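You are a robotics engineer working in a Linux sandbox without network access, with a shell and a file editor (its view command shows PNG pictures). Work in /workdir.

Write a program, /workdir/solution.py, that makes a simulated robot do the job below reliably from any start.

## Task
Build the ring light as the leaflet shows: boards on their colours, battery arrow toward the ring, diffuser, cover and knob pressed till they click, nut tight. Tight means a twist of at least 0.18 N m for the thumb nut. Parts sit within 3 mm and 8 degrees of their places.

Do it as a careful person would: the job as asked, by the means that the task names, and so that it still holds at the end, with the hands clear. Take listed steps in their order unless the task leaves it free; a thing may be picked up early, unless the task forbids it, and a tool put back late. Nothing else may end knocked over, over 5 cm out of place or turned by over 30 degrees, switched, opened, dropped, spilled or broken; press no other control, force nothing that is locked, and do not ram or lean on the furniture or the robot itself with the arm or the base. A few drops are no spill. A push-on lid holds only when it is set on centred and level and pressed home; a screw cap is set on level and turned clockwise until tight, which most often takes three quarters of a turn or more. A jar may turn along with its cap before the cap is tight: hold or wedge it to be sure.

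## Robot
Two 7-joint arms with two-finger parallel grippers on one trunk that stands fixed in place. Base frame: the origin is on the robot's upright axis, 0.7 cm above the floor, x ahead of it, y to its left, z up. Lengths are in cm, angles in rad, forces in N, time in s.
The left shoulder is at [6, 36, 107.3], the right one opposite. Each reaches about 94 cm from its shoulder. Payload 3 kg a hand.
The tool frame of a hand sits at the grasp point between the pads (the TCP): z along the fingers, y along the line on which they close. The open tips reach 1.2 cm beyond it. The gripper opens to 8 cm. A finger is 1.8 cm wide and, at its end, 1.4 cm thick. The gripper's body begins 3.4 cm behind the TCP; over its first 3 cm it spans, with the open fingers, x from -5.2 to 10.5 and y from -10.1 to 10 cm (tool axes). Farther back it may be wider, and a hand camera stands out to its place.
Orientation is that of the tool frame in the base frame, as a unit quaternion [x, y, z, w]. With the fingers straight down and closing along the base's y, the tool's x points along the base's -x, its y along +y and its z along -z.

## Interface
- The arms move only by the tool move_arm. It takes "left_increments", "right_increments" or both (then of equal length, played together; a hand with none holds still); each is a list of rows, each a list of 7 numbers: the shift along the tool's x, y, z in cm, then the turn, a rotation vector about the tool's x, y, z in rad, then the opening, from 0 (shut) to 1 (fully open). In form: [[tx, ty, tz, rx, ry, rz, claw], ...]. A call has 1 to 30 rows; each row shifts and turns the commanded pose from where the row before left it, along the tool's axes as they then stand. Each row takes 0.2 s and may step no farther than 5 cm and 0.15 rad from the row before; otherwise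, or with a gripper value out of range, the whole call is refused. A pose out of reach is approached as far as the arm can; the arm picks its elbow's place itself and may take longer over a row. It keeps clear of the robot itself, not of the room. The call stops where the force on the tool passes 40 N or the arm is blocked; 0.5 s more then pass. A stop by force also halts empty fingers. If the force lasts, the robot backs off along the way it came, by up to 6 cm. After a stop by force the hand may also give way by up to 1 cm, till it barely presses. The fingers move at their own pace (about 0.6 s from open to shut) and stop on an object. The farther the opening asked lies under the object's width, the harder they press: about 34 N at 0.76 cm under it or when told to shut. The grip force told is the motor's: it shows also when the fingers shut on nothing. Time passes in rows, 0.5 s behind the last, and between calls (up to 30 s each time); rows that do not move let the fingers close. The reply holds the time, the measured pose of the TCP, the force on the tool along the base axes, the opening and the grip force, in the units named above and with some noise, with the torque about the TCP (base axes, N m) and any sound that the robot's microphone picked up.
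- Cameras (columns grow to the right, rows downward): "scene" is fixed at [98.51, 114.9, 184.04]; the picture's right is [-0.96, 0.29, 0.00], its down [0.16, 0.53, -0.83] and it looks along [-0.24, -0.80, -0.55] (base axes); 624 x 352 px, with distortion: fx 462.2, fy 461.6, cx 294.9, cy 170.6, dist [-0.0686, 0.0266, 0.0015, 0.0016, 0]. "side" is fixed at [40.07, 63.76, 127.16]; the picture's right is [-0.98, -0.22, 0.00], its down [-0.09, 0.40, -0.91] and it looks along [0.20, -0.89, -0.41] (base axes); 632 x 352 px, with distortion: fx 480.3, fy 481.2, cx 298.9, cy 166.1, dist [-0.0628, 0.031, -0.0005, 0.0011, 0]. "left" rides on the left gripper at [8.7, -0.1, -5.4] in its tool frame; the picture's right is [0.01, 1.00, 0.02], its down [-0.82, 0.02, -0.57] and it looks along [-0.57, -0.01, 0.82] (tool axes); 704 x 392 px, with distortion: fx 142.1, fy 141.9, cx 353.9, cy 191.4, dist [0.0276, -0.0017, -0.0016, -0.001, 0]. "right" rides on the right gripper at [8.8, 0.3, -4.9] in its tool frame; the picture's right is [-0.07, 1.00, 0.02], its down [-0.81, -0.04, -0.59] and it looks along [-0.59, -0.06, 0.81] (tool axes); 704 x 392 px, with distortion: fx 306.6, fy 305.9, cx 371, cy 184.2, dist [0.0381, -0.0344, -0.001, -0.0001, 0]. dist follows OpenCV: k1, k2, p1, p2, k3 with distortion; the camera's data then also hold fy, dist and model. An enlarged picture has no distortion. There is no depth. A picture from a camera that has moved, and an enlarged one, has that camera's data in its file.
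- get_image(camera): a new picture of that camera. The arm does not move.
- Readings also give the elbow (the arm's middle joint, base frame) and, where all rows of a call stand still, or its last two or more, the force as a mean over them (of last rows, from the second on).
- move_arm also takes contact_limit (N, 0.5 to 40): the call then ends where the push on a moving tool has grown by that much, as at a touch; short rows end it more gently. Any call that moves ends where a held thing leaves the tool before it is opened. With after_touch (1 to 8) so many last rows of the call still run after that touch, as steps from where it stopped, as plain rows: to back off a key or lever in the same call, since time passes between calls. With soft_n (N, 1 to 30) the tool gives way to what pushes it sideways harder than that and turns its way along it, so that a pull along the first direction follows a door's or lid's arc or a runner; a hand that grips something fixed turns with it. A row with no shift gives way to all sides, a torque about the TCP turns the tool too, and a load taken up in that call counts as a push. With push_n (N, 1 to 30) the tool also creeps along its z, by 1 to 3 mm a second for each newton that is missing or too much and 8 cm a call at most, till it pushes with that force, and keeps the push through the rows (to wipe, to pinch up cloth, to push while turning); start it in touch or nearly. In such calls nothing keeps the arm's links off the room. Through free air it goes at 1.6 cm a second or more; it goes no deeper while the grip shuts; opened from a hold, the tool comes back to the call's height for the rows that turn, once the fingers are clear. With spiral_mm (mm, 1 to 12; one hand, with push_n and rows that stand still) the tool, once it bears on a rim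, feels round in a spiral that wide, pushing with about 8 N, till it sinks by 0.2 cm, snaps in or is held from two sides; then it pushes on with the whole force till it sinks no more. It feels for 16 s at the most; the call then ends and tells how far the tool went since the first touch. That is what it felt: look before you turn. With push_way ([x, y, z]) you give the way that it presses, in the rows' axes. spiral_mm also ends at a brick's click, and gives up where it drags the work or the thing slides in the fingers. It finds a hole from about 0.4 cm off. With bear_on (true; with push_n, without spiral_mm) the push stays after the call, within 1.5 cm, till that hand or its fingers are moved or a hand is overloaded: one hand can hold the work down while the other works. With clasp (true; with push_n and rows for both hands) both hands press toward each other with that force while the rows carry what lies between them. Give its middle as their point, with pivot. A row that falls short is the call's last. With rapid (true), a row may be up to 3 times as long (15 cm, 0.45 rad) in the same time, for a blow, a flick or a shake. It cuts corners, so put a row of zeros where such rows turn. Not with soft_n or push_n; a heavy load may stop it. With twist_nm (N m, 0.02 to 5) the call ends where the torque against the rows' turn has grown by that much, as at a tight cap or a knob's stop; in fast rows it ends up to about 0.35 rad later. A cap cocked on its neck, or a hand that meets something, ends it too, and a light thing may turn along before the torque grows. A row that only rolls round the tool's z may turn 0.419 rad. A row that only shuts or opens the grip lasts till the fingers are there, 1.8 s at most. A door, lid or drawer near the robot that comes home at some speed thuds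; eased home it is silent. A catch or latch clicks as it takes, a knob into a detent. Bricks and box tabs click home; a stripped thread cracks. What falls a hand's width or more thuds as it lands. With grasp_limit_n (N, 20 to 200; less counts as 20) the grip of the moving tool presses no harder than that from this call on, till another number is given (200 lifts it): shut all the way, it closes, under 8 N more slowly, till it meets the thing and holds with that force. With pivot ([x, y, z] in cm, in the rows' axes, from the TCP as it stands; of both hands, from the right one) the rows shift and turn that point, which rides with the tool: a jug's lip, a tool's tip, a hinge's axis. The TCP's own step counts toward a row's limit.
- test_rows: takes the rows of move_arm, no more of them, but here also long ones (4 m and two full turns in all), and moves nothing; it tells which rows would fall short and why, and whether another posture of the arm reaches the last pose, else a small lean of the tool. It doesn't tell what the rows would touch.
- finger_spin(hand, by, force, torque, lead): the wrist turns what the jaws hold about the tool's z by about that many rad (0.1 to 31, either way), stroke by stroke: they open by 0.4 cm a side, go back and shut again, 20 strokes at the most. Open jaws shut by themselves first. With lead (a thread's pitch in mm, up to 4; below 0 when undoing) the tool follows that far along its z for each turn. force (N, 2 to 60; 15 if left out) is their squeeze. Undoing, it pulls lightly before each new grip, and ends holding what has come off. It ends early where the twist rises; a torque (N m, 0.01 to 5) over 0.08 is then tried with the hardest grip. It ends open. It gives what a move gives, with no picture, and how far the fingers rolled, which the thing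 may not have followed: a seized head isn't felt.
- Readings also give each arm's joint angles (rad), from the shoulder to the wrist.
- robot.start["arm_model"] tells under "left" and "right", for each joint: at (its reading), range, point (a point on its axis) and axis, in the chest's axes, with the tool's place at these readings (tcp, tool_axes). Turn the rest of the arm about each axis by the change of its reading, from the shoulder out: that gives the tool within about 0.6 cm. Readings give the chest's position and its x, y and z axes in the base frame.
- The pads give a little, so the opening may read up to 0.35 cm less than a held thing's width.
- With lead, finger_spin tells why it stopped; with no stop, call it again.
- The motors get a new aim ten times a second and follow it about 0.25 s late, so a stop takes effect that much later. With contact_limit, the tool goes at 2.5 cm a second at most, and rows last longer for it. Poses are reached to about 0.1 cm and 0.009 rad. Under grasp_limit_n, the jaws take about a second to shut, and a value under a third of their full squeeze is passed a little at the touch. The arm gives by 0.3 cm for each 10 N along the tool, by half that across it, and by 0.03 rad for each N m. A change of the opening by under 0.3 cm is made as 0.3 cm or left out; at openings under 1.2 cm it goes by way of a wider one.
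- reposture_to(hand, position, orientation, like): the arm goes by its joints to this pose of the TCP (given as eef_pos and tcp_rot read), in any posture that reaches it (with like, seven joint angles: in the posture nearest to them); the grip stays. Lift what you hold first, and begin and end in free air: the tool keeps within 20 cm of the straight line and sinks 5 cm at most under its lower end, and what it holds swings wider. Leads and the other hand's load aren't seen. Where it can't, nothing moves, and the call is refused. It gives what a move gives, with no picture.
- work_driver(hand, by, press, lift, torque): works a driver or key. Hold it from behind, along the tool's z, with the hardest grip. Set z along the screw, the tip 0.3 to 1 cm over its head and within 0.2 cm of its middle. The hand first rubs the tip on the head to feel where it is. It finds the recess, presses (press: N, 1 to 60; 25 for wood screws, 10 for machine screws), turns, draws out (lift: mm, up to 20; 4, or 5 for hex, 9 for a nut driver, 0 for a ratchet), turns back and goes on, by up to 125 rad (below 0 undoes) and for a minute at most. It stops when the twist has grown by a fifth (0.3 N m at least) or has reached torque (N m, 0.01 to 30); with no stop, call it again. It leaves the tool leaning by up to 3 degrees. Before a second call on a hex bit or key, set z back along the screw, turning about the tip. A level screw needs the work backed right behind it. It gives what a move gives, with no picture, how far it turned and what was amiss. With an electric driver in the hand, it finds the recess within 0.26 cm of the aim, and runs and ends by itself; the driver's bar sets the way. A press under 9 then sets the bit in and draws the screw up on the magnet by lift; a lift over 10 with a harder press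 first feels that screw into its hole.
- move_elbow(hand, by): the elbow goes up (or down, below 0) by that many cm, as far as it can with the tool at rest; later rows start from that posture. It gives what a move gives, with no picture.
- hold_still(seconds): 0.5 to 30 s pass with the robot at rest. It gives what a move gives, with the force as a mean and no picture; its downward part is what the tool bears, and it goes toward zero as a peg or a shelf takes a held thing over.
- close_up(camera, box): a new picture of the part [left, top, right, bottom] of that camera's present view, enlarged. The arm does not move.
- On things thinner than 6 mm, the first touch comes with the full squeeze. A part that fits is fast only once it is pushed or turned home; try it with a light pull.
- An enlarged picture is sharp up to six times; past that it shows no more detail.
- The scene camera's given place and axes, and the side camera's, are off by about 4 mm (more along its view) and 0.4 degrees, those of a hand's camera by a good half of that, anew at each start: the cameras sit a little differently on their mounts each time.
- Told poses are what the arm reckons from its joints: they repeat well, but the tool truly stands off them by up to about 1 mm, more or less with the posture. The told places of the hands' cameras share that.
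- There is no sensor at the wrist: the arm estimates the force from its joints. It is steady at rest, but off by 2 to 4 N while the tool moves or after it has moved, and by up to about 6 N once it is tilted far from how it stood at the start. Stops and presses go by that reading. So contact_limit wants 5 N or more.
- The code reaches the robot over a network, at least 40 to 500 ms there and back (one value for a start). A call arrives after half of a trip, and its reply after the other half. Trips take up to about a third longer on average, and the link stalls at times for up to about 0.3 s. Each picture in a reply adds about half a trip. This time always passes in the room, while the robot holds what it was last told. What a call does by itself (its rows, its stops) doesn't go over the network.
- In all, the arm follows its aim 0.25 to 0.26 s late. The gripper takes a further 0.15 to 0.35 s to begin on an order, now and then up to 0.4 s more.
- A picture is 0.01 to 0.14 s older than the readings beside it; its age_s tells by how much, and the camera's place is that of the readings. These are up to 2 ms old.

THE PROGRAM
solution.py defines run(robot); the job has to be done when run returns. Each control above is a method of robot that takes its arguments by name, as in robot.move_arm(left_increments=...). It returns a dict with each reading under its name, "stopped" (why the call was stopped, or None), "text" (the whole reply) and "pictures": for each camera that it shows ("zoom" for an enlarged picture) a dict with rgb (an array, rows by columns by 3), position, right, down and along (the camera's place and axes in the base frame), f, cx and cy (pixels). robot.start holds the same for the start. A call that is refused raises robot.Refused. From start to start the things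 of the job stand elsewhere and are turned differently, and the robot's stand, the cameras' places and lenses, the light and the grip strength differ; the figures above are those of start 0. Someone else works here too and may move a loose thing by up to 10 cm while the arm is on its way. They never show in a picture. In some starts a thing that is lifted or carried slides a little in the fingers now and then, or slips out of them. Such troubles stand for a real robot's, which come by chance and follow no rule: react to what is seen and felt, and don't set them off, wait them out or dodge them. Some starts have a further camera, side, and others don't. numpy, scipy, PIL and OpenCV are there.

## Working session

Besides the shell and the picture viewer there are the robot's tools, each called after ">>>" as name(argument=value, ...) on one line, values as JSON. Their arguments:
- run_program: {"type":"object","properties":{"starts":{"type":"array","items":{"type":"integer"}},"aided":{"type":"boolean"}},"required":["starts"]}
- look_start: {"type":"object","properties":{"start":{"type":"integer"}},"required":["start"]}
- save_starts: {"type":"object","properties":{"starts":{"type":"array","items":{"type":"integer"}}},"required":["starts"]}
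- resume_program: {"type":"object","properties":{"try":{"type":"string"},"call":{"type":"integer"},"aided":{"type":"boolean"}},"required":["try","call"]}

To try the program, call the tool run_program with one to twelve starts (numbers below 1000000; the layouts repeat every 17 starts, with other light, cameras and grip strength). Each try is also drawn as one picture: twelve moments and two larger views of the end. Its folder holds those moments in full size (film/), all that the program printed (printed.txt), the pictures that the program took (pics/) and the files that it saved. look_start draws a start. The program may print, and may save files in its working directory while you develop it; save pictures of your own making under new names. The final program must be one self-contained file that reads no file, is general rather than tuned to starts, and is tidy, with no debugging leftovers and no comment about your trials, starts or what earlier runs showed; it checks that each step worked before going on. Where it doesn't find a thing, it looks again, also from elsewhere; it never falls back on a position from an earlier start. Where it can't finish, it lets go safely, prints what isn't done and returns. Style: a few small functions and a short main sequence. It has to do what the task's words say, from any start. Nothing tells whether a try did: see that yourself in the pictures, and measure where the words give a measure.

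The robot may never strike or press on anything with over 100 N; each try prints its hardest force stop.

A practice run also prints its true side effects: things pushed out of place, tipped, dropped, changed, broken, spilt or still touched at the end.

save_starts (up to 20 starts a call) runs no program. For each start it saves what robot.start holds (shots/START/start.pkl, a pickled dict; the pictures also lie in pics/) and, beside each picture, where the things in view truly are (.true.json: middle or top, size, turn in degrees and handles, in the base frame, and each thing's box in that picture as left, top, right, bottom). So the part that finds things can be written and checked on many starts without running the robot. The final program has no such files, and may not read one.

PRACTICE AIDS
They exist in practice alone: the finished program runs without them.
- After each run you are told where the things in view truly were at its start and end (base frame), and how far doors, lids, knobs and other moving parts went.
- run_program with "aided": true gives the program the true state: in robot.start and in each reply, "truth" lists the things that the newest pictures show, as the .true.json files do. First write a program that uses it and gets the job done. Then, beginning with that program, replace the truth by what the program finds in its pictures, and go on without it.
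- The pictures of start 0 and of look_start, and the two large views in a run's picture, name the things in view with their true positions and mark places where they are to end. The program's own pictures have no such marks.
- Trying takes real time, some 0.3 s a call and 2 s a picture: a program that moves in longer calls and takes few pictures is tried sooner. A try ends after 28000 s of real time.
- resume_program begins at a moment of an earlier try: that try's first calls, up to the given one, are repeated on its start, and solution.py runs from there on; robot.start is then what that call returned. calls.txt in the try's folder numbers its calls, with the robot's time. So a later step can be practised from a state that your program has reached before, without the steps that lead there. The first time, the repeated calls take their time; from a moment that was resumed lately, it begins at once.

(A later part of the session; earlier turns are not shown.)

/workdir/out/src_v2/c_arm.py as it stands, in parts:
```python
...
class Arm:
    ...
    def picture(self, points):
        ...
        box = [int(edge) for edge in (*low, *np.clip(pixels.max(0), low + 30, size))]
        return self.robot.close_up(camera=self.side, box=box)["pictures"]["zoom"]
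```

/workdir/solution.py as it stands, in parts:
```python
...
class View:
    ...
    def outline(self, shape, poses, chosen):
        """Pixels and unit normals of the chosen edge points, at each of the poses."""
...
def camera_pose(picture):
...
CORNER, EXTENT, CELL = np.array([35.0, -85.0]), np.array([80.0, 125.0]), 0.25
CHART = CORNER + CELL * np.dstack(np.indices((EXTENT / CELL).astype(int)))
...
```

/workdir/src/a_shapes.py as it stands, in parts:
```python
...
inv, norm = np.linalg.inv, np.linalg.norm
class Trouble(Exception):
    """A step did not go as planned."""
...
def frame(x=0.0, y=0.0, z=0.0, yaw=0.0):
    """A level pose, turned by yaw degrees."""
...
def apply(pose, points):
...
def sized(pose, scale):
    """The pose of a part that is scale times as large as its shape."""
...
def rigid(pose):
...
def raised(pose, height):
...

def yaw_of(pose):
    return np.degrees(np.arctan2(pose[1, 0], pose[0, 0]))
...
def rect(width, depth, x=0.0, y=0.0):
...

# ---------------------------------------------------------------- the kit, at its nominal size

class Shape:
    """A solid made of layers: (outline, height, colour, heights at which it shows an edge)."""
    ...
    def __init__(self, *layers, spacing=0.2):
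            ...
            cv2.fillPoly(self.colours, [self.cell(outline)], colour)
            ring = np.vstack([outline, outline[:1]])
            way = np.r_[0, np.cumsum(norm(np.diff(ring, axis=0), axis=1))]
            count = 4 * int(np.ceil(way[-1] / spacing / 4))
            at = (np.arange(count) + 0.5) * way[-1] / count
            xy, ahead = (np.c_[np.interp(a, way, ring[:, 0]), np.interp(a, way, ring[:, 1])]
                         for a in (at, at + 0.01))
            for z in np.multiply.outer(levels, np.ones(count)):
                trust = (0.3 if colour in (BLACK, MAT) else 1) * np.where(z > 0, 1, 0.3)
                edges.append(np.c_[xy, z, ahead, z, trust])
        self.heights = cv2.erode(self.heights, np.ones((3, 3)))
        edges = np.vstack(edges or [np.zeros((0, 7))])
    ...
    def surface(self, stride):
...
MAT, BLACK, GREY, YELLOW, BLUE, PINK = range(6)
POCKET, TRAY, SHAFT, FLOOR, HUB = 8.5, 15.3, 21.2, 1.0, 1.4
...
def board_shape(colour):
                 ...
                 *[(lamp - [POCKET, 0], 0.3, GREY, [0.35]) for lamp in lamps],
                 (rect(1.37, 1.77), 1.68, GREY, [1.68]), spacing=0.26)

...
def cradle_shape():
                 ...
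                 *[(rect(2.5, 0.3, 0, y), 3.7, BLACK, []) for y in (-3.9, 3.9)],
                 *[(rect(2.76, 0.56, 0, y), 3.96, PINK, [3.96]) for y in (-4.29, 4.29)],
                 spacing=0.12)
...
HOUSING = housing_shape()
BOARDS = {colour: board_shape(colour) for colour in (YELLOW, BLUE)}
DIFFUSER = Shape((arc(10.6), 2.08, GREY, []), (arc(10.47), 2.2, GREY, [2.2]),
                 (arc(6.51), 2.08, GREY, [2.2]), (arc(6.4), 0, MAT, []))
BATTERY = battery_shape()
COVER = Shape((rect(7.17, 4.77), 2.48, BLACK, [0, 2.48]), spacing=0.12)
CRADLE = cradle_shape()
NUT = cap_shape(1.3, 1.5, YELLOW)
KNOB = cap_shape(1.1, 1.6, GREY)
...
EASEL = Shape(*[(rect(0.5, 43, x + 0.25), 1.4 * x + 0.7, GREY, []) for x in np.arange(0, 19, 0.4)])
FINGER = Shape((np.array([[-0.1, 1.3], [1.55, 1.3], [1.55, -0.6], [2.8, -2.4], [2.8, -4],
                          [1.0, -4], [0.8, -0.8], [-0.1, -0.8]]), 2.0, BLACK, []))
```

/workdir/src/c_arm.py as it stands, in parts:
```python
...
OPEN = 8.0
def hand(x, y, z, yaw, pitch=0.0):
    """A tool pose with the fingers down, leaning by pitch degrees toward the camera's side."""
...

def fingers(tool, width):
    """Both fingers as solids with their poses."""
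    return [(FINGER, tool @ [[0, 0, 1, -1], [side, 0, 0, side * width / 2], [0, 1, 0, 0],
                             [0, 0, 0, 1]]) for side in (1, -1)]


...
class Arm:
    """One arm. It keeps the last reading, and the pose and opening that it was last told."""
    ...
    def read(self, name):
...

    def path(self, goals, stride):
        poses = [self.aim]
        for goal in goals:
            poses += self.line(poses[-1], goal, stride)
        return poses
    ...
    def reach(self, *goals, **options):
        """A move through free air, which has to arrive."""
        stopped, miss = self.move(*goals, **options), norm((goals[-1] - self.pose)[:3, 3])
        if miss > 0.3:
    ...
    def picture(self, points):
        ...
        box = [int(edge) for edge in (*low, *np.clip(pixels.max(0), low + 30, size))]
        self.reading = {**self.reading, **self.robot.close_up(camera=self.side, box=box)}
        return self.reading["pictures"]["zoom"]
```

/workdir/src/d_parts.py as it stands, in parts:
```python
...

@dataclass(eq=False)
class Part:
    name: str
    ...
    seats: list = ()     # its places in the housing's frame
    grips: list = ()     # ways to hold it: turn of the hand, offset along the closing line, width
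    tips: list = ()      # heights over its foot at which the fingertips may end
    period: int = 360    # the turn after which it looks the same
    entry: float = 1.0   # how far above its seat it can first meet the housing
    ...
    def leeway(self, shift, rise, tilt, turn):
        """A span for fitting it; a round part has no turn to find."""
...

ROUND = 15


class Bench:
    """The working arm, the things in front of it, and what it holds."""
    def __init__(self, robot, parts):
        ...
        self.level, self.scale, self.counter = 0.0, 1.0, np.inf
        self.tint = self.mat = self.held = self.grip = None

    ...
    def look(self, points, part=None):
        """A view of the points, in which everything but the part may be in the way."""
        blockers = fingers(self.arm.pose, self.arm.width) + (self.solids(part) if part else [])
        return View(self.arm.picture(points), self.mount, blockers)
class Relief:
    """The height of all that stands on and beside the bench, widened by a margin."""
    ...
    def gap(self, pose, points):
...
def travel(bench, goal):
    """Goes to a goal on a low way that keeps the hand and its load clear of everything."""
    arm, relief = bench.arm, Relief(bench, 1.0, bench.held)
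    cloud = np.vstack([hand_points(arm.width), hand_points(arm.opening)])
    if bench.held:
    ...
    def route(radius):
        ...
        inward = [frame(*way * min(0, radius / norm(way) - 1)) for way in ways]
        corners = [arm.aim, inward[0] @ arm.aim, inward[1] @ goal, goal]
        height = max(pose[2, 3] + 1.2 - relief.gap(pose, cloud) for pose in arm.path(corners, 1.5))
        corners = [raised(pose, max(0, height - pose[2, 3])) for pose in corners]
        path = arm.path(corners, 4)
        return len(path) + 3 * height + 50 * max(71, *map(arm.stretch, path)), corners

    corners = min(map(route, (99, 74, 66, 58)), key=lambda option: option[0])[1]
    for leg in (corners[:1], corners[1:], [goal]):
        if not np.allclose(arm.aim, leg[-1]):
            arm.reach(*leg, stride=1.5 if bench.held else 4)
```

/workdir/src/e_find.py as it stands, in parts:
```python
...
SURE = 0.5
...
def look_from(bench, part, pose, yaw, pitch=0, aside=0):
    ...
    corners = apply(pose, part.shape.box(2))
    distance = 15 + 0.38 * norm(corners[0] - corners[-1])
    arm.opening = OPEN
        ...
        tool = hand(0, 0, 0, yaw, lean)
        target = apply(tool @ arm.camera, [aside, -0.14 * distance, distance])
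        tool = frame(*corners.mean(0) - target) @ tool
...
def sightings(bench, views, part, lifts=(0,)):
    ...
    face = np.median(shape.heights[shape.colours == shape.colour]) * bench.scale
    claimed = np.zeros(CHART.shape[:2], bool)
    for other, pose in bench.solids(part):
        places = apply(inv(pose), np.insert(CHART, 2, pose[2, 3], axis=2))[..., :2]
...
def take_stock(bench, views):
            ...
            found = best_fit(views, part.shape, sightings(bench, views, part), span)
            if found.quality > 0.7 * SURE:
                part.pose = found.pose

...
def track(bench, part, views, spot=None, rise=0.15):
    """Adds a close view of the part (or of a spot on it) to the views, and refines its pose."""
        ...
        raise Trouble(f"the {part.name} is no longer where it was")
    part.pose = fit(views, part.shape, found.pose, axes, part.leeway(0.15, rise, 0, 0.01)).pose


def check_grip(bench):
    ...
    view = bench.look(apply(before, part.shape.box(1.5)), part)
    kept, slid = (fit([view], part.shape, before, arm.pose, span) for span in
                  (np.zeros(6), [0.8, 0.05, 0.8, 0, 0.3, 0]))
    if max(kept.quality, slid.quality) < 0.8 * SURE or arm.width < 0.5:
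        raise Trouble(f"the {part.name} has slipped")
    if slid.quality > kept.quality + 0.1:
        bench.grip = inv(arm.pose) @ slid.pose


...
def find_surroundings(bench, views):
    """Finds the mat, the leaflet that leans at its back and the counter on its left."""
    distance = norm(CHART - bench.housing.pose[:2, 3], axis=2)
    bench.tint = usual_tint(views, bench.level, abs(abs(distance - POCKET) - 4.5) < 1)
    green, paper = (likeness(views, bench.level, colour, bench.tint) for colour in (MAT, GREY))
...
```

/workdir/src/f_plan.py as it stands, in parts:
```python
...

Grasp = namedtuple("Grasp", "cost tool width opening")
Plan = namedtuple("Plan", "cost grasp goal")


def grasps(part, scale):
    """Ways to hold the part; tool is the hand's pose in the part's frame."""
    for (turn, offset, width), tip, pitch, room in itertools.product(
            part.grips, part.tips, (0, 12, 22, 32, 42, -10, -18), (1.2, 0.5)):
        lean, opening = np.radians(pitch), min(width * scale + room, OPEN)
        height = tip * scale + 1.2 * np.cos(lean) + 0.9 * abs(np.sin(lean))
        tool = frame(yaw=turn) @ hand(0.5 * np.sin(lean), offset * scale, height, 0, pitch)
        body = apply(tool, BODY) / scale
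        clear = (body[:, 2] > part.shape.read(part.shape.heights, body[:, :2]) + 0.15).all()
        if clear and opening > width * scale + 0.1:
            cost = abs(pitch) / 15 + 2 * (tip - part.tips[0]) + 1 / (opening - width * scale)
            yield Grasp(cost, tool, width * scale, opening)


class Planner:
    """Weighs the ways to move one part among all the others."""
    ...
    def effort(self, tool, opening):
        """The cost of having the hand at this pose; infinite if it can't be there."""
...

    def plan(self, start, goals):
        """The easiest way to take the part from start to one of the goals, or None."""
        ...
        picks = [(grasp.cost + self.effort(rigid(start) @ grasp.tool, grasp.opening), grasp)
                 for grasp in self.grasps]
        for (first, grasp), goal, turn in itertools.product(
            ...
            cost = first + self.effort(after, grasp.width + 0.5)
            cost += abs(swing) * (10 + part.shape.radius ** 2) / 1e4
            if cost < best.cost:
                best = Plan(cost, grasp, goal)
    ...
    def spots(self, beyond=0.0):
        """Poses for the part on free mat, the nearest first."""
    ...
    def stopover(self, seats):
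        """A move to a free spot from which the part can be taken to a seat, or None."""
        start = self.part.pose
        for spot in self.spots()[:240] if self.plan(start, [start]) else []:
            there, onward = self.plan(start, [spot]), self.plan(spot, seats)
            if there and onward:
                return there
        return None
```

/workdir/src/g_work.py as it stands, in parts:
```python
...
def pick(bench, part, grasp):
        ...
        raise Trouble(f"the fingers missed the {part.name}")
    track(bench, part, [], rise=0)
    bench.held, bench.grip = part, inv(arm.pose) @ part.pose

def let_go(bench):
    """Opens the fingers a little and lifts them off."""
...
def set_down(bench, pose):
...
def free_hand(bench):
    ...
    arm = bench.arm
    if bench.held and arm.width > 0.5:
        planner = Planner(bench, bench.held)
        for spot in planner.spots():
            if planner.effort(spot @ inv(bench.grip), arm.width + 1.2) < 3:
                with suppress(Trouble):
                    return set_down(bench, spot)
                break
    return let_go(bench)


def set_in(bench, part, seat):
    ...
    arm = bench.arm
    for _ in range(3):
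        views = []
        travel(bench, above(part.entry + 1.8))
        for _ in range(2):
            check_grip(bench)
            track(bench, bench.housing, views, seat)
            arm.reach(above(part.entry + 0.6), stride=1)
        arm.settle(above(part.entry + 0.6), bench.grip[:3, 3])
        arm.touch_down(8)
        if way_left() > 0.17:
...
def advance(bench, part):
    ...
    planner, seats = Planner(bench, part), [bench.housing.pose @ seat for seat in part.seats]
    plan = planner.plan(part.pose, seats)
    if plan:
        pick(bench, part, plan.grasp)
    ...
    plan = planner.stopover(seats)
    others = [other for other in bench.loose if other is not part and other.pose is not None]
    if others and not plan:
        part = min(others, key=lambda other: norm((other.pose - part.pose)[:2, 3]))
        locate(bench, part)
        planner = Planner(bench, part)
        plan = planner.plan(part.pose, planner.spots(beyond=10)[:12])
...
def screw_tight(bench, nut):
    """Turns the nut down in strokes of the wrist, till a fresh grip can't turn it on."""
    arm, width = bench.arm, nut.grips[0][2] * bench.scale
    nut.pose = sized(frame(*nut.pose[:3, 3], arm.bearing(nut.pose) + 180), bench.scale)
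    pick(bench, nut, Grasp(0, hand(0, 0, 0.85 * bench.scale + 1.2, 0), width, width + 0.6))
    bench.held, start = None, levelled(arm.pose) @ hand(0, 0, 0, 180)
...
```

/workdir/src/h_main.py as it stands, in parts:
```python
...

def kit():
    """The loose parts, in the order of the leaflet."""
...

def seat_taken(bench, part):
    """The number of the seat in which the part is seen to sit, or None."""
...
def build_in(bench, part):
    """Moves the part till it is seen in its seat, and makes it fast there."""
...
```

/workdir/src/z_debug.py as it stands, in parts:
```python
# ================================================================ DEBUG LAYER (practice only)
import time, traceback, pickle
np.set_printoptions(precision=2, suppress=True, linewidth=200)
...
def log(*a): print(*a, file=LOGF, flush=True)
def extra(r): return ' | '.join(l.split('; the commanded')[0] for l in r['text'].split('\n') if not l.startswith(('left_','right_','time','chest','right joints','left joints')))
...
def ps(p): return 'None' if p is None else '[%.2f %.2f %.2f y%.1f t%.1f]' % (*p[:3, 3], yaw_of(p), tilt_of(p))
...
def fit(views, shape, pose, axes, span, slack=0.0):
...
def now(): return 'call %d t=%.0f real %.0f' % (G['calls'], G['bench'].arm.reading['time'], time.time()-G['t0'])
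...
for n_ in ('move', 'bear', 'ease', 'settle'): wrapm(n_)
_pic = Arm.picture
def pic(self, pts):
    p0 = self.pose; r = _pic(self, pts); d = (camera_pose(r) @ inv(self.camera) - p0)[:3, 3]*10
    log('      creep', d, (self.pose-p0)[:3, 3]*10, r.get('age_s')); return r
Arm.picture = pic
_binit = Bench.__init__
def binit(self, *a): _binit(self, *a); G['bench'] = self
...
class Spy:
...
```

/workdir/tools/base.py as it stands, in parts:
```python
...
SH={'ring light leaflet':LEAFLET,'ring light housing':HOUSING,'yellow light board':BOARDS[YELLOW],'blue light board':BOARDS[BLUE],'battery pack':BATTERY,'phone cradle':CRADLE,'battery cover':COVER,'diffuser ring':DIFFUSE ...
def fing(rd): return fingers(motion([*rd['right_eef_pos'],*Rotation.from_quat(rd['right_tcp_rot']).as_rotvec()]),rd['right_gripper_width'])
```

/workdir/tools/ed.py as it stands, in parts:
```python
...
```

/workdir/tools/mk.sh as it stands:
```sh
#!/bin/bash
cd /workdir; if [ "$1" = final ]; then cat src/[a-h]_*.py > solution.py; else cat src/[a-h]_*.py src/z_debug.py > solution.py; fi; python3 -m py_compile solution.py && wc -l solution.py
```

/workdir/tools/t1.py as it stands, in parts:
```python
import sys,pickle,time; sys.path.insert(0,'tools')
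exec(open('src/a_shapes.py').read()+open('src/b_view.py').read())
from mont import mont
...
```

View /workdir/out/m.png

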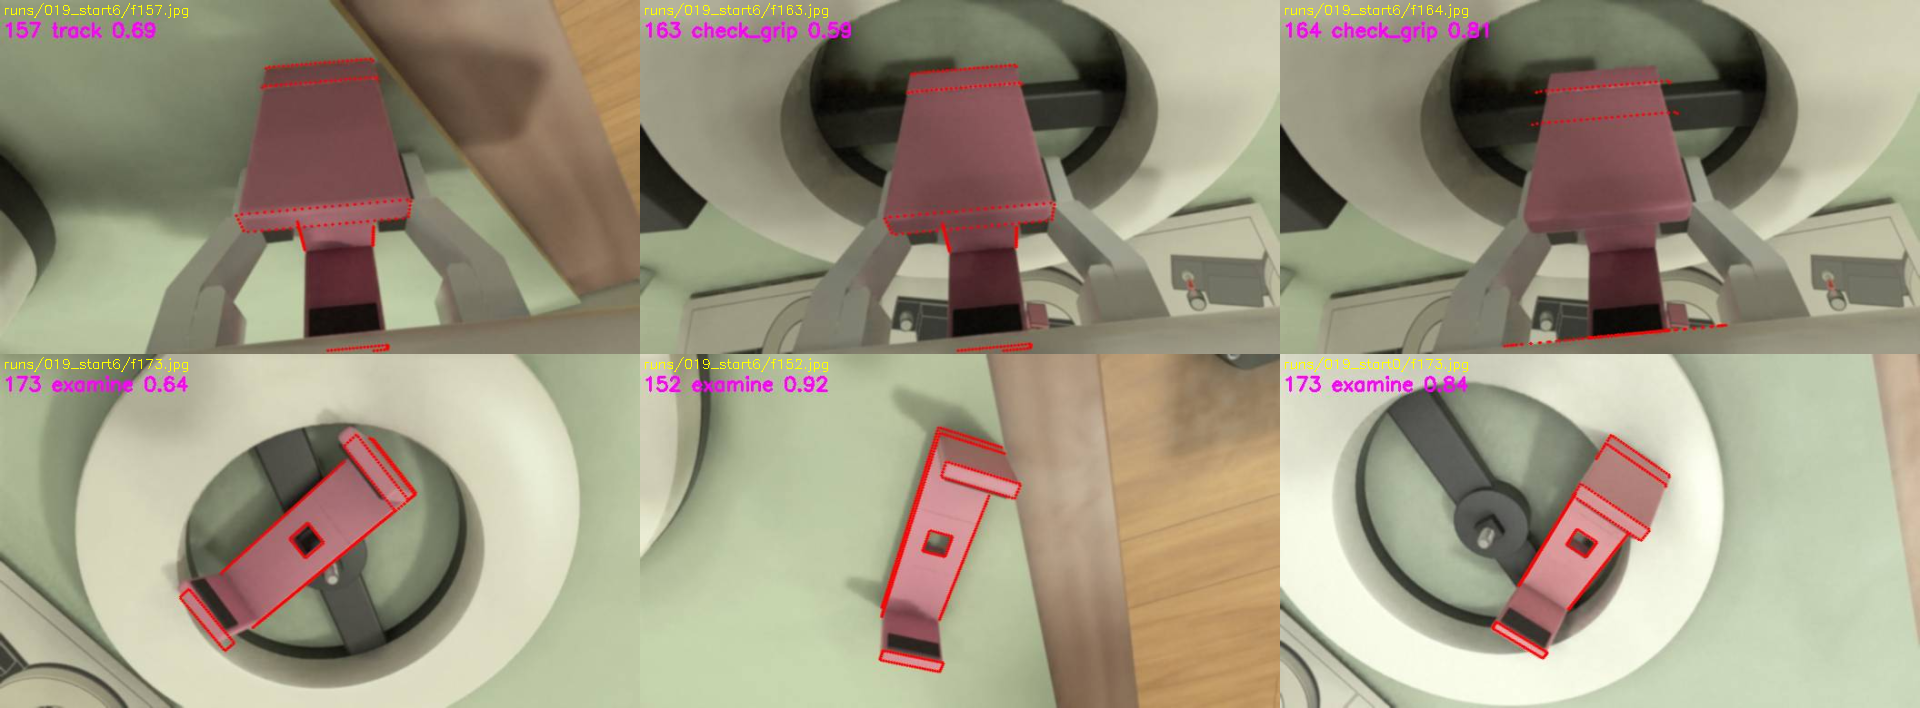

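```bash
cd /workdir && PYTHONPATH=tools python3 - <<'E'
from ed import ed
ed('a_shapes.py','''            ring = np.vstack([outline, outline[:1]])
            way = np.r_[0, np.cumsum(norm(np.diff(ring, axis=0), axis=1))]
            count = 4 * int(np.ceil(way[-1] / spacing / 4))
            at = (np.arange(count) + 0.5) * way[-1] / count
            xy, ahead = (np.c_[np.interp(a, way, ring[:, 0]), np.interp(a, way, ring[:, 1])]
                         for a in (at, at + 0.01))
            for z in np.multiply.outer(levels, np.ones(count)):
                trust = (0.3 if colour in (BLACK, MAT) else 1) * np.where(z > 0, 1, 0.3)
                edges.append(np.c_[xy, z, ahead, z, trust])
''','''            lines = [np.insert([*outline, outline[0]], 2, z, axis=1) for z in levels]
            if len(outline) == 4 and len(levels) == 2:
                lines += list(np.stack(lines, 1)[:4])
            for line in lines:
                trust = (0.3 if colour in (BLACK, MAT) else 1) * (1 if line[:, 2].any() else 0.3)
                edges.append(np.insert(trace(line, spacing), 6, trust, axis=1))
''','''# ---------------------------------------------------------------- the kit, at''','''def trace(line, spacing):
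    """Evenly spaced points along a line of corners, each with a point just ahead of it."""
    way = np.r_[0, np.cumsum(norm(np.diff(line, axis=0), axis=1))]
    count = 4 * int(np.ceil(way[-1] / spacing / 4))
    at = (np.arange(count) + 0.5) * way[-1] / count
    return np.transpose([np.interp(at + lead, way, axis) for lead in (0, 0.01) for axis in line.T])


# ---------------------------------------------------------------- the kit, at''',
'(rect(1.37, 1.77), 1.68, GREY, [1.68])','(rect(1.37, 1.77), 1.68, GREY, [0.31, 1.68])',
'3.96, PINK, [3.96])','3.96, PINK, [0.8, 3.96])',
'''FINGER = Shape(''','''PALM = Shape((rect(5.2, 20), 4, GREY, []))
FINGER = Shape(''')
ed('c_arm.py','''def fingers(tool, width):
    """Both fingers as solids with their poses."""
    return [(FINGER, tool @ [[0, 0, 1, -1], [side, 0, 0, side * width / 2], [0, 1, 0, 0],
                             [0, 0, 0, 1]]) for side in (1, -1)]
''','''def hand_solids(tool, width):
    """The palm and both fingers as solids with their poses."""
    fingers = [[[0, 0, 1, -1], [side, 0, 0, side * width / 2], [0, 1, 0, 0], [0, 0, 0, 1]]
               for side in (1, -1)]
    return [(PALM, tool @ frame(z=-7.1))] + [(FINGER, tool @ finger) for finger in fingers]
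''','''        self.reading = {**self.reading, **self.robot.close_up(camera=self.side, box=box)}
        return self.reading["pictures"]["zoom"]''','''        return self.robot.close_up(camera=self.side, box=box)["pictures"]["zoom"]''',
'''    def path(self, goals, stride):
        poses = [self.aim]
''','''    def path(self, goals, stride):
        """Poses from where it was last told to be through all the goals."""
        poses = [self.aim]
''')
ed('d_parts.py','blockers = fingers(','blockers = hand_solids(',
'''    grips: list = ()     # ways to hold it: turn of the hand, offset along the closing line, width
    tips: list = ()      # heights over its foot at which the fingertips may end
''','''    holds: list = ()
''','''@dataclass(eq=False)
''','''# A way to hold a part: the pose of the fingertips in its frame, its width there, and how poor a
# hold it is. One of MAKESHIFT or more serves only to bring the part to a better place.
Hold = namedtuple("Hold", "tips width cost")
ROUND, MAKESHIFT = 15, 5


@dataclass(eq=False)
''','''ROUND = 15


''','''''','self.tint = self.mat = self.held = self.grip = None','self.tint = self.mat = self.held = self.grip = self.grip_quality = None',
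'''        corners = [arm.aim, inward[0] @ arm.aim, inward[1] @ goal, goal]
        height = max(pose[2, 3] + 1.2 - relief.gap(pose, cloud) for pose in arm.path(corners, 1.5))
        corners = [raised(pose, max(0, height - pose[2, 3])) for pose in corners]
        path = arm.path(corners, 4)
        return len(path) + 3 * height + 50 * max(71, *map(arm.stretch, path)), corners

    corners = min(map(route, (99, 74, 66, 58)), key=lambda option: option[0])[1]
    for leg in (corners[:1], corners[1:], [goal]):
        if not np.allclose(arm.aim, leg[-1]):
            arm.reach(*leg, stride=1.5 if bench.held else 4)
''','''        path = np.array(arm.path([inward[0] @ arm.aim, inward[1] @ goal, goal], 0.8 * stride))
        lowest = np.array([pose[2, 3] + 0.7 * stride - relief.gap(pose, cloud) for pose in path])
        apart = abs(np.subtract(*np.indices((len(path),) * 2)))
        lowest = (lowest - 0.8 * np.maximum(apart - 1, 0)).max(1)
        path[:, 2, 3] = lowest if bench.held else np.maximum(lowest, path[:, 2, 3])
        return len(path) + 3 * path[:, 2, 3].max() + 50 * max(71, *map(arm.stretch, path)), path

    path = min(map(route, (99, 74, 66, 58)), key=lambda option: option[0])[1]
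    for leg in (path[:1], path[1:], [goal]):
        if not np.allclose(arm.aim, leg[-1]):
            arm.reach(*leg, stride=stride)
''','''    arm, relief = bench.arm, Relief(bench, 1.0, bench.held)
''','''    arm, relief, stride = bench.arm, Relief(bench, 1.0, bench.held), 1.5 if bench.held else 4
''')
ed('e_find.py','''    claimed = np.zeros(CHART.shape[:2], bool)
''','''    claimed = Relief(bench, 0).height(CHART) > bench.level + 9
''','''    part.pose = fit(views, part.shape, found.pose, axes, part.leeway(0.15, rise, 0, 0.01)).pose
''','''    part.pose = fit(views, part.shape, found.pose, axes, part.leeway(0.15, rise, 0, 0.01)).pose
    return found.quality
''','''    kept, slid = (fit([view], part.shape, before, arm.pose, span) for span in
                  (np.zeros(6), [0.8, 0.05, 0.8, 0, 0.3, 0]))
    if max(kept.quality, slid.quality) < 0.8 * SURE or arm.width < 0.5:
        raise Trouble(f"the {part.name} has slipped")
    if slid.quality > kept.quality + 0.1:
        bench.grip = inv(arm.pose) @ slid.pose
''','''    for slide in (0, 0.1, 0.3, 0.9):
        found = fit([view], part.shape, before, arm.pose, slide * np.array([1, 0.3, 1, 0, 0.3, 0]))
        if found.quality > 0.87 * bench.grip_quality and arm.width > 0.4:
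            bench.grip = inv(arm.pose) @ found.pose
            return
    raise Trouble(f"the {part.name} has slipped")
''','''            if found.quality > 0.7 * SURE:
                part.pose''','''            if found.quality > 0.8 * SURE:
                part.pose''')
ed('f_plan.py','''Grasp = namedtuple("Grasp", "cost tool width opening")''','''Grasp = namedtuple("Grasp", "cost tool width opening firm")''',
'''    for (turn, offset, width), tip, pitch, room in itertools.product(
            part.grips, part.tips, (0, 12, 22, 32, 42, -10, -18), (1.2, 0.5)):
        lean, opening = np.radians(pitch), min(width * scale + room, OPEN)
        height = tip * scale + 1.2 * np.cos(lean) + 0.9 * abs(np.sin(lean))
        tool = frame(yaw=turn) @ hand(0.5 * np.sin(lean), offset * scale, height, 0, pitch)
''','''    for hold, pitch, room in itertools.product(part.holds, PITCHES, (1.2, 0.5)):
        lean, width = np.radians(pitch), hold.width * scale
        opening, height = min(width + room, OPEN), 1.2 * np.cos(lean) + 0.9 * abs(np.sin(lean))
        tips = rigid(sized(np.eye(4), scale) @ hold.tips)
        tool = tips @ hand(0.5 * np.sin(lean), 0, height, 0, pitch)
''','''        if clear and opening > width * scale + 0.1:
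            cost = abs(pitch) / 15 + 2 * (tip - part.tips[0]) + 1 / (opening - width * scale)
            yield Grasp(cost, tool, width * scale, opening)
''','''        if clear and opening > width + 0.1:
            cost = hold.cost + abs(pitch) / 15 + 1 / (opening - width)
            yield Grasp(cost, tool, width, opening, hold.cost < MAKESHIFT)
''','''Plan = namedtuple("Plan", "cost grasp goal")
''','''Plan = namedtuple("Plan", "cost grasp goal")
PITCHES = (0, 12, 22, 32, 42, -10, -18)
''','''    def plan(self, start, goals):''','''    def plan(self, start, goals, firmly=False):''','''                 for grasp in self.grasps]''','''                 for grasp in self.grasps if grasp.firm or not firmly]''',
'''        """A move to a free spot from which the part can be taken to a seat, or None."""
        start = self.part.pose
        for spot in self.spots()[:240] if self.plan(start, [start]) else []:
            there, onward = self.plan(start, [spot]), self.plan(spot, seats)
            if there and onward:
                return there
        return None
''','''        """An easy move to a free spot from which the part can be taken to a seat, or None."""
        start, ways = self.part.pose, []
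        for spot in self.spots()[:240] if self.plan(start, [start]) else []:
            there, onward = self.plan(start, [spot]), self.plan(spot, seats, firmly=True)
            if there and onward:
                ways.append(there._replace(cost=there.cost + onward.cost))
            if len(ways) == 12:
                break
        return min(ways, key=lambda way: way.cost, default=None)
''','''            cost += abs(swing) * (10 + part.shape.radius ** 2) / 1e4
''','''            cost += abs(swing) * (30 + part.shape.radius ** 2) / 1e4 + distance(start, goal) / 30
''')
ed('a_shapes.py','''def yaw_of(pose):''','''def distance(pose, other):
    return norm((pose - other)[:3, 3])


def yaw_of(pose):''')
ed('c_arm.py','norm((goals[-1] - self.pose)[:3, 3])','distance(goals[-1], self.pose)')
ed('e_find.py','''    distance = 15 + 0.38''','''    away = 15 + 0.38''','-0.14 * distance, distance]','-0.14 * away, away]','''    distance = norm(CHART''','''    radius = norm(CHART''','abs(distance - POCKET)','abs(radius - POCKET)')
ed('g_work.py','''    track(bench, part, [], rise=0)
''','''    bench.grip_quality = track(bench, part, [], rise=0)
''','''    if bench.held and arm.width > 0.5:
        planner = Planner(bench, bench.held)
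        for spot in planner.spots():
            if planner.effort(spot @ inv(bench.grip), arm.width + 1.2) < 3:
                with suppress(Trouble):
                    return set_down(bench, spot)
                break
    return let_go(bench)
''','''    for _ in range(3):
        if bench.held and arm.width > 0.4:
            planner = Planner(bench, bench.held)
            spot = min(planner.spots(), key=lambda spot: distance(spot, arm.pose) / 10
                       + planner.effort(raised(spot @ inv(bench.grip), 1), arm.width + 1.2))
            with suppress(Trouble):
                return set_down(bench, spot)
    return let_go(bench)
''','''    plan = planner.plan(part.pose, seats)
''','''    plan = planner.plan(part.pose, seats, firmly=True)
''','''    others = [other for other in bench.loose if other is not part and other.pose is not None]
    if others and not plan:
        part = min(others, key=lambda other: norm((other.pose - part.pose)[:2, 3]))
''','''    others = [other for other in bench.loose if other is not part and other.pose is not None
              and distance(other.pose, part.pose) < other.shape.radius + part.shape.radius + 2]
    if others and not plan:
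        part = min(others, key=lambda other: distance(other.pose, part.pose))
''','nut.grips[0][2] *','nut.holds[0].width *','width, width + 0.6))','width, width + 0.6, True))')
s=open('src/h_main.py').read()
a=s.index('def kit():'); b=s.index('def seat_taken')
s=s[:a]+'''def holds(turns, width, tip, cost=0, x=0, y=0):
    """Holds with the hand turned so, at both signs of the offsets along its own x and y."""
    return [Hold(frame(yaw=turn) @ frame(*offset, tip), width, cost)
            for turn in turns for offset in itertools.product({x, -x}, {y, -y})]


def kit():
    """The loose parts, in the order of the leaflet."""
    by_x, by_y, around, tray = (90, 270), (0, 180), range(0, 360, ROUND), frame(TRAY, 0, FLOOR)
    board = (holds(by_y, 1.8, 0.55) + holds(by_y, 1.8, 1.05, MAKESHIFT)
             + holds(by_x, 1.4, 0.55, MAKESHIFT) + holds(by_x, 1.4, 1.05, MAKESHIFT))
    battery = (holds(by_y, 3.6, 1.1) + holds(by_y, 3.6, 1.1, MAKESHIFT, x=2)
               + holds(by_x, 6, 1.1, MAKESHIFT))
    cover = [hold for tip, cost in ((0.7, 0), (1.3, 1.2), (1.75, 2.1)) for hold in
             holds(by_y, 4.8, tip, cost) + holds(by_y, 4.8, tip, cost + MAKESHIFT + 1, x=2.7)
             + holds(by_x, 7.2, tip, cost + MAKESHIFT)
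             + holds(by_x, 7.2, tip, cost + MAKESHIFT + 1, x=1.9)]
    cradle = (holds(by_x, 2.8, 0.2) + holds(by_x, 2.8, 0.2, MAKESHIFT, x=2)
              + holds(by_y, 0.85, 2.4, MAKESHIFT, y=4.18)
              + holds(by_x, 2.8, 2.4, MAKESHIFT + 2, x=4.2))
    return [
        *[Part(f"{name} board", BOARDS[colour], [], board)
          for name, colour in (("yellow", YELLOW), ("blue", BLUE)) for _ in range(2)],
        Part("diffuser", DIFFUSER, [frame(z=FLOOR)], holds(around, 4.2, 0.5, y=POCKET), ROUND,
             rest=0.1, fasten=press_home),
        Part("battery", BATTERY, [tray], battery),
        Part("cover", COVER, [tray], cover, 180, entry=2.1, rest=0.15, fasten=press_home),
        Part("cradle", CRADLE, [frame(z=HUB)], cradle, 180, entry=1.85),
        Part("nut", NUT, [frame(z=HUB + 0.8)], holds(around, 2.6, 0.6), ROUND,
             entry=1.1, rest=0.7, fasten=screw_tight),
        Part("knob", KNOB, [frame(SHAFT, 0, HUB)], holds(around, 2.2, 0.45), ROUND,
             rest=0.2, fasten=press_home)]


'''+s[b:]
open('src/h_main.py','w').write(s)
ed('z_debug.py','''_pic = Arm.picture
def pic(self, pts):
    p0 = self.pose; r = _pic(self, pts); d = (camera_pose(r) @ inv(self.camera) - p0)[:3, 3]*10
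    log('      creep', d, (self.pose-p0)[:3, 3]*10, r.get('age_s')); return r
Arm.picture = pic
''','''G['joined'] = []; ALLS = [*BOARDS.values(), DIFFUSER, BATTERY, COVER, CRADLE, NUT, KNOB]
_joined = Shape.joined
def joined(self, o, pose, snug): G['joined'].append((ALLS.index(o), pose, snug)); return _joined(self, o, pose, snug)
Shape.joined = joined
def state(b):
    a = b.arm
    return dict(b={k: getattr(b, k) for k in ('mount', 'level', 'scale', 'counter', 'tint', 'mat')}, H=b.housing.pose, E=b.easel.pose, J=list(G['joined']), calls=G['calls'],
                loose=[(p.pose, p.seats) for p in b.loose], a=dict({k: getattr(a, k) for k in ('shoulder', 'camera', 'aim', 'opening', 'clicked', 'unloaded')}, lens=dict(a.lens, rgb=a.lens['rgb']*0)))
def restore(S, robot=None):
    b = Bench.__new__(Bench); a = b.arm = Arm.__new__(Arm); vars(b).update(S['b']); vars(a).update(S['a'], robot=robot, side='right', reading=robot and robot.start)
    b.housing, b.easel = Part('housing', HOUSING, pose=S['H']), Part('easel', EASEL, pose=S['E']); b.loose = kit()[-len(S['loose']):]; b.held = b.grip = None
    for p, (pose, seats) in zip(b.loose, S['loose']): p.pose, p.seats = pose, seats
    for i, pose, snug in S['J']: b.housing.shape = b.housing.shape.joined(ALLS[i], pose, snug)
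    G['bench'] = b; G['calls'] = S['calls']; return b
def saving(name):
    f = globals()[name]
    def g(b, p):
        if p is not b.housing: open('s%04d.pkz' % G['calls'], 'wb').write(zlib.compress(pickle.dumps(state(b))))
        return f(b, p)
    globals()[name] = g
saving('locate'); saving('advance')
''','import time, traceback, pickle','import time, traceback, pickle, zlib, base64')
E
sed -i 's/return fingers(/return hand_solids(/' tools/base.py
cat > tools/mkres.py <<'E'
# mkres.py run call [extra.py]: solution.py that resumes from the saved state
import sys,glob,base64
s=''.join(open(f).read() for f in sorted(glob.glob('/workdir/src/[a-h]_*.py'))+['/workdir/src/z_debug.py'])
d=base64.b64encode(open('/workdir/runs/%s/s%04d.pkz'%(sys.argv[1],int(sys.argv[2])),'rb').read()).decode()
s+='''
STATE=%r
def body(b):
    for _ in range(%s):
        if b.loose: build_in(b,b.loose[0])
def run(robot):
    b=restore(pickle.loads(zlib.decompress(base64.b64decode(STATE))),Spy(robot))
    try: body(b)
    except Exception: log(traceback.format_exc()); print(traceback.format_exc()[-300:])
    log('END',now())
'''%(d,sys.argv[3] if len(sys.argv)>3 and sys.argv[3].isdigit() else 1)
if len(sys.argv)>3 and not sys.argv[3].isdigit(): s+=open(sys.argv[3]).read()
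open('/workdir/solution.py','w').write(s)
E
cat > tools/off.py <<'E'
# offline access to program + debug layer
import os,sys,glob; sys.path.insert(0,'/workdir/tools'); os.makedirs('/tmp/off',exist_ok=True); os.chdir('/tmp/off')
exec(''.join(open(f).read() for f in sorted(glob.glob('/workdir/src/[a-h]_*.py'))+['/workdir/src/z_debug.py']))
from mont import mont
import json
def load(run,call): return restore(pickle.loads(zlib.decompress(open('/workdir/runs/%s/s%04d.pkz'%(run,call),'rb').read())))
def from_log(run):
    L=open('/workdir/runs/%s/log.txt'%run).read().split('\n'); g=lambda k:[l for l in L if l.startswith('  '+k)][0]
    P=lambda l:[frame(*map(float,m)) for m in re.findall(r'\[(\S+) (\S+) (\S+) y(\S+) t',l)]
    class R: start=pickle.load(open('/workdir/shots/%d/start.pkl'%(int(run.split('start')[1])%17),'rb'))
    b=Bench(R,kit()); s=b.scale=float(g('cal').split(' s ')[1].split()[0]); b.housing.pose=sized(P(g('cal'))[0],s); b.level=b.housing.pose[2,3]
    b.easel.pose=P(g('easel'))[0]; b.counter=float(g('easel').split('counter')[1].split()[0])
    for p,q in zip(b.loose,P(g('stock'))): q[2,3]=b.level; p.pose=sized(q,s)
    for i,t in ((0,90),(2,0)): b.loose[i].seats=b.loose[i+1].seats=[frame(yaw=t+k)@frame(POCKET,0,FLOOR) for k in (0,180)]
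    loc=apply(inv(b.easel.pose),np.insert(CHART,2,0,axis=2)); b.mat=(abs(loc[...,1])<39)&(loc[...,0]>-33)&(loc[...,0]<18)
    return b
def picture(run,n):
    f=glob.glob('/workdir/runs/%s/pics/%03d_zoom.png'%(run,n))[0]; d=json.load(open(f[:-3]+'json')); d['rgb']=cv2.imread(f)[...,::-1]; return d
E
cat > tools/t6.py <<'E'
from off import *
rng=np.random.default_rng(int(sys.argv[1])); R={}
for run in sys.argv[2:]:
    b=from_log(run); o=[]
    while b.loose:
        p=b.loose[0]; home=p.pose; seats=[b.housing.pose@s for s in p.seats]; pl=Planner(b,p); t0=time.time(); n=0
        for k in range(300):
            a=rng.uniform(0,6.3); p.pose=home if k==0 else frame(*rng.uniform(3,10)*np.array([np.cos(a),np.sin(a)]))@home
            pts=apply(p.pose,p.shape.surface(8))
            if k and (pl.tight.height(pts).max()>b.level+.05 or not b.mat[tuple(((p.pose[:2,3]-CORNER)/CELL).astype(int))]): continue
            q=pl.plan(p.pose,seats,True); r='D' if q else 'S' if pl.stopover(seats) else 'X'
            if k==0: o.append(r); q0=q
            else: R.setdefault(p.name,[]).append(r)
            if r=='X': print(run,p.name,ps(p.pose),'r %.1f'%norm((p.pose[:3,3]-b.arm.shoulder)[:2]),'easel',apply(inv(b.easel.pose),p.pose[:3,3])[:2],'pickable' if pl.plan(p.pose,[p.pose]) else '')
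            n+=1
            if n>8: break
        i=int(np.argmin([distance(q0.goal,s) for s in seats])) if q0 else 0
        b.housing.shape=b.housing.shape.joined(p.shape,p.seats.pop(i),False); b.loose.pop(0)
    print(run,''.join(o),flush=True)
print({k:[v.count(c) for c in 'DSX'] for k,v in R.items()})
E
(time python3 tools/t6.py 0 018_start{1,2,4,5} > out/a.txt 2>&1 &  python3 tools/t6.py 0 019_start{0,3,6,8} > out/b.txt 2>&1; wait); cat out/a.txt out/b.txt
```

```text
018_start1 yellow board [87.28 -45.88 74.87 y148.9 t0.0] r 81.9 easel [ -6.35 -31.67] pickable
018_start1 yellow board [87.68 -42.54 74.87 y148.9 t0.0] r 81.9 easel [ -5.66 -28.38] pickable
018_start1 yellow board [93.22 -42.06 74.87 y148.9 t0.0] r 87.4 easel [ -0.1  -28.39] 
018_start1 knob [97.16 -36.31 74.87 y0.0 t0.0] r 91.1 easel [  4.34 -23.01] 
018_start1 DXDDDDDDDD
018_start2 blue board [89.73 -53.12 74.62 y-156.7 t0.0] r 85.5 easel [  4.32 -29.39] 
018_start2 DDDSDDSDDD
018_start4 knob [90.49 -48.04 74.63 y5.0 t0.0] r 85.3 easel [  2.41 -22.73] 
018_start4 DDDDDDDDDD
018_start5 blue board [89.59 -52.72 74.95 y36.4 t0.0] r 85.3 easel [  6.44 -27.85] 
018_start5 battery [59.82 -29.27 74.95 y-131.8 t0.0] r 54.2 easel [-24.89  -6.54] 
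018_start5 knob [107.92 -5.52 74.95 y10.0 t0.0] r 106.4 easel [21.43 20.51] 
Traceback (most recent call last):
  File "/workdir/tools/t6.py", line 10, in <module>
    if k and (pl.tight.height(pts).max()>b.level+.05 or not b.mat[tuple(((p.pose[:2,3]-CORNER)/CELL).astype(int))]): continue
                                                            ~~~~~^^^^^^^^^^^^^^^^^^^^^^^^^^^^^^^^^^^^^^^^^^^^^^^^^
IndexError: index 322 is out of bounds for axis 0 with size 320
019_start0 yellow board [84.60 -59.09 74.64 y170.2 t0.0] r 81.9 easel [  1.68 -30.58] pickable
019_start0 yellow board [87.51 -61.39 74.64 y170.2 t0.0] r 85.4 easel [  4.79 -32.6 ] pickable
019_start0 yellow board [88.32 -58.20 74.64 y170.2 t0.0] r 85.3 easel [  5.3  -29.36] 
019_start0 yellow board [85.50 -62.70 74.64 y170.2 t0.0] r 83.9 easel [  2.91 -34.1 ] pickable
019_start0 DDDDDDSDDD
019_start3 yellow board [88.16 -58.50 74.41 y9.8 t0.0] r 85.2 easel [  3.03 -33.41] 
019_start3 yellow board [89.98 -56.35 74.41 y9.8 t0.0] r 86.4 easel [  4.73 -31.17] 
019_start3 yellow board [91.49 -62.55 74.41 y9.8 t0.0] r 89.5 easel [  6.58 -37.27] 
019_start3 yellow board [87.47 -63.35 74.41 y9.8 t0.0] r 85.9 easel [  2.61 -38.3 ] 
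019_start3 knob [90.00 -49.85 74.41 y0.0 t0.0] r 85.1 easel [  4.38 -24.68] 
019_start3 knob [84.84 -38.26 74.41 y0.0 t0.0] r 78.9 easel [ -1.41 -13.39] 
019_start3 DDDSDDSDDD
019_start6 yellow board [91.81 -44.85 76.23 y-144.5 t0.0] r 86.3 easel [  0.11 -30.87] 
019_start6 diffuser [81.68 16.27 76.23 y5.0 t0.0] r 92.0 easel [-7.56 30.61] 
019_start6 knob [94.73 -38.69 76.23 y0.0 t0.0] r 88.8 easel [  3.28 -24.84] 
019_start6 DSDDDDDDDD
019_start8 blue board [92.83 -48.81 76.11 y-159.0 t0.0] r 87.8 easel [  1.66 -36.46] 
019_start8 blue board [92.02 -48.25 76.11 y-159.0 t0.0] r 86.9 easel [  0.89 -35.85] 
019_start8 blue board [92.47 -46.30 76.11 y-159.0 t0.0] r 87.1 easel [  1.45 -33.93] 
019_start8 blue board [98.23 -48.24 76.11 y-159.0 t0.0] r 93.0 easel [  7.09 -36.19] 
019_start8 DDDDDDDDDD
{'yellow board': [48, 7, 9], 'blue board': [54, 6, 4], 'diffuser': [31, 0, 1], 'battery': [32, 0, 0], 'cover': [21, 11, 0], 'cradle': [29, 3, 0], 'nut': [32, 0, 0], 'knob': [29, 0, 3]}
real	0m52.420s
user	0m50.608s
sys	0m0.925s
```

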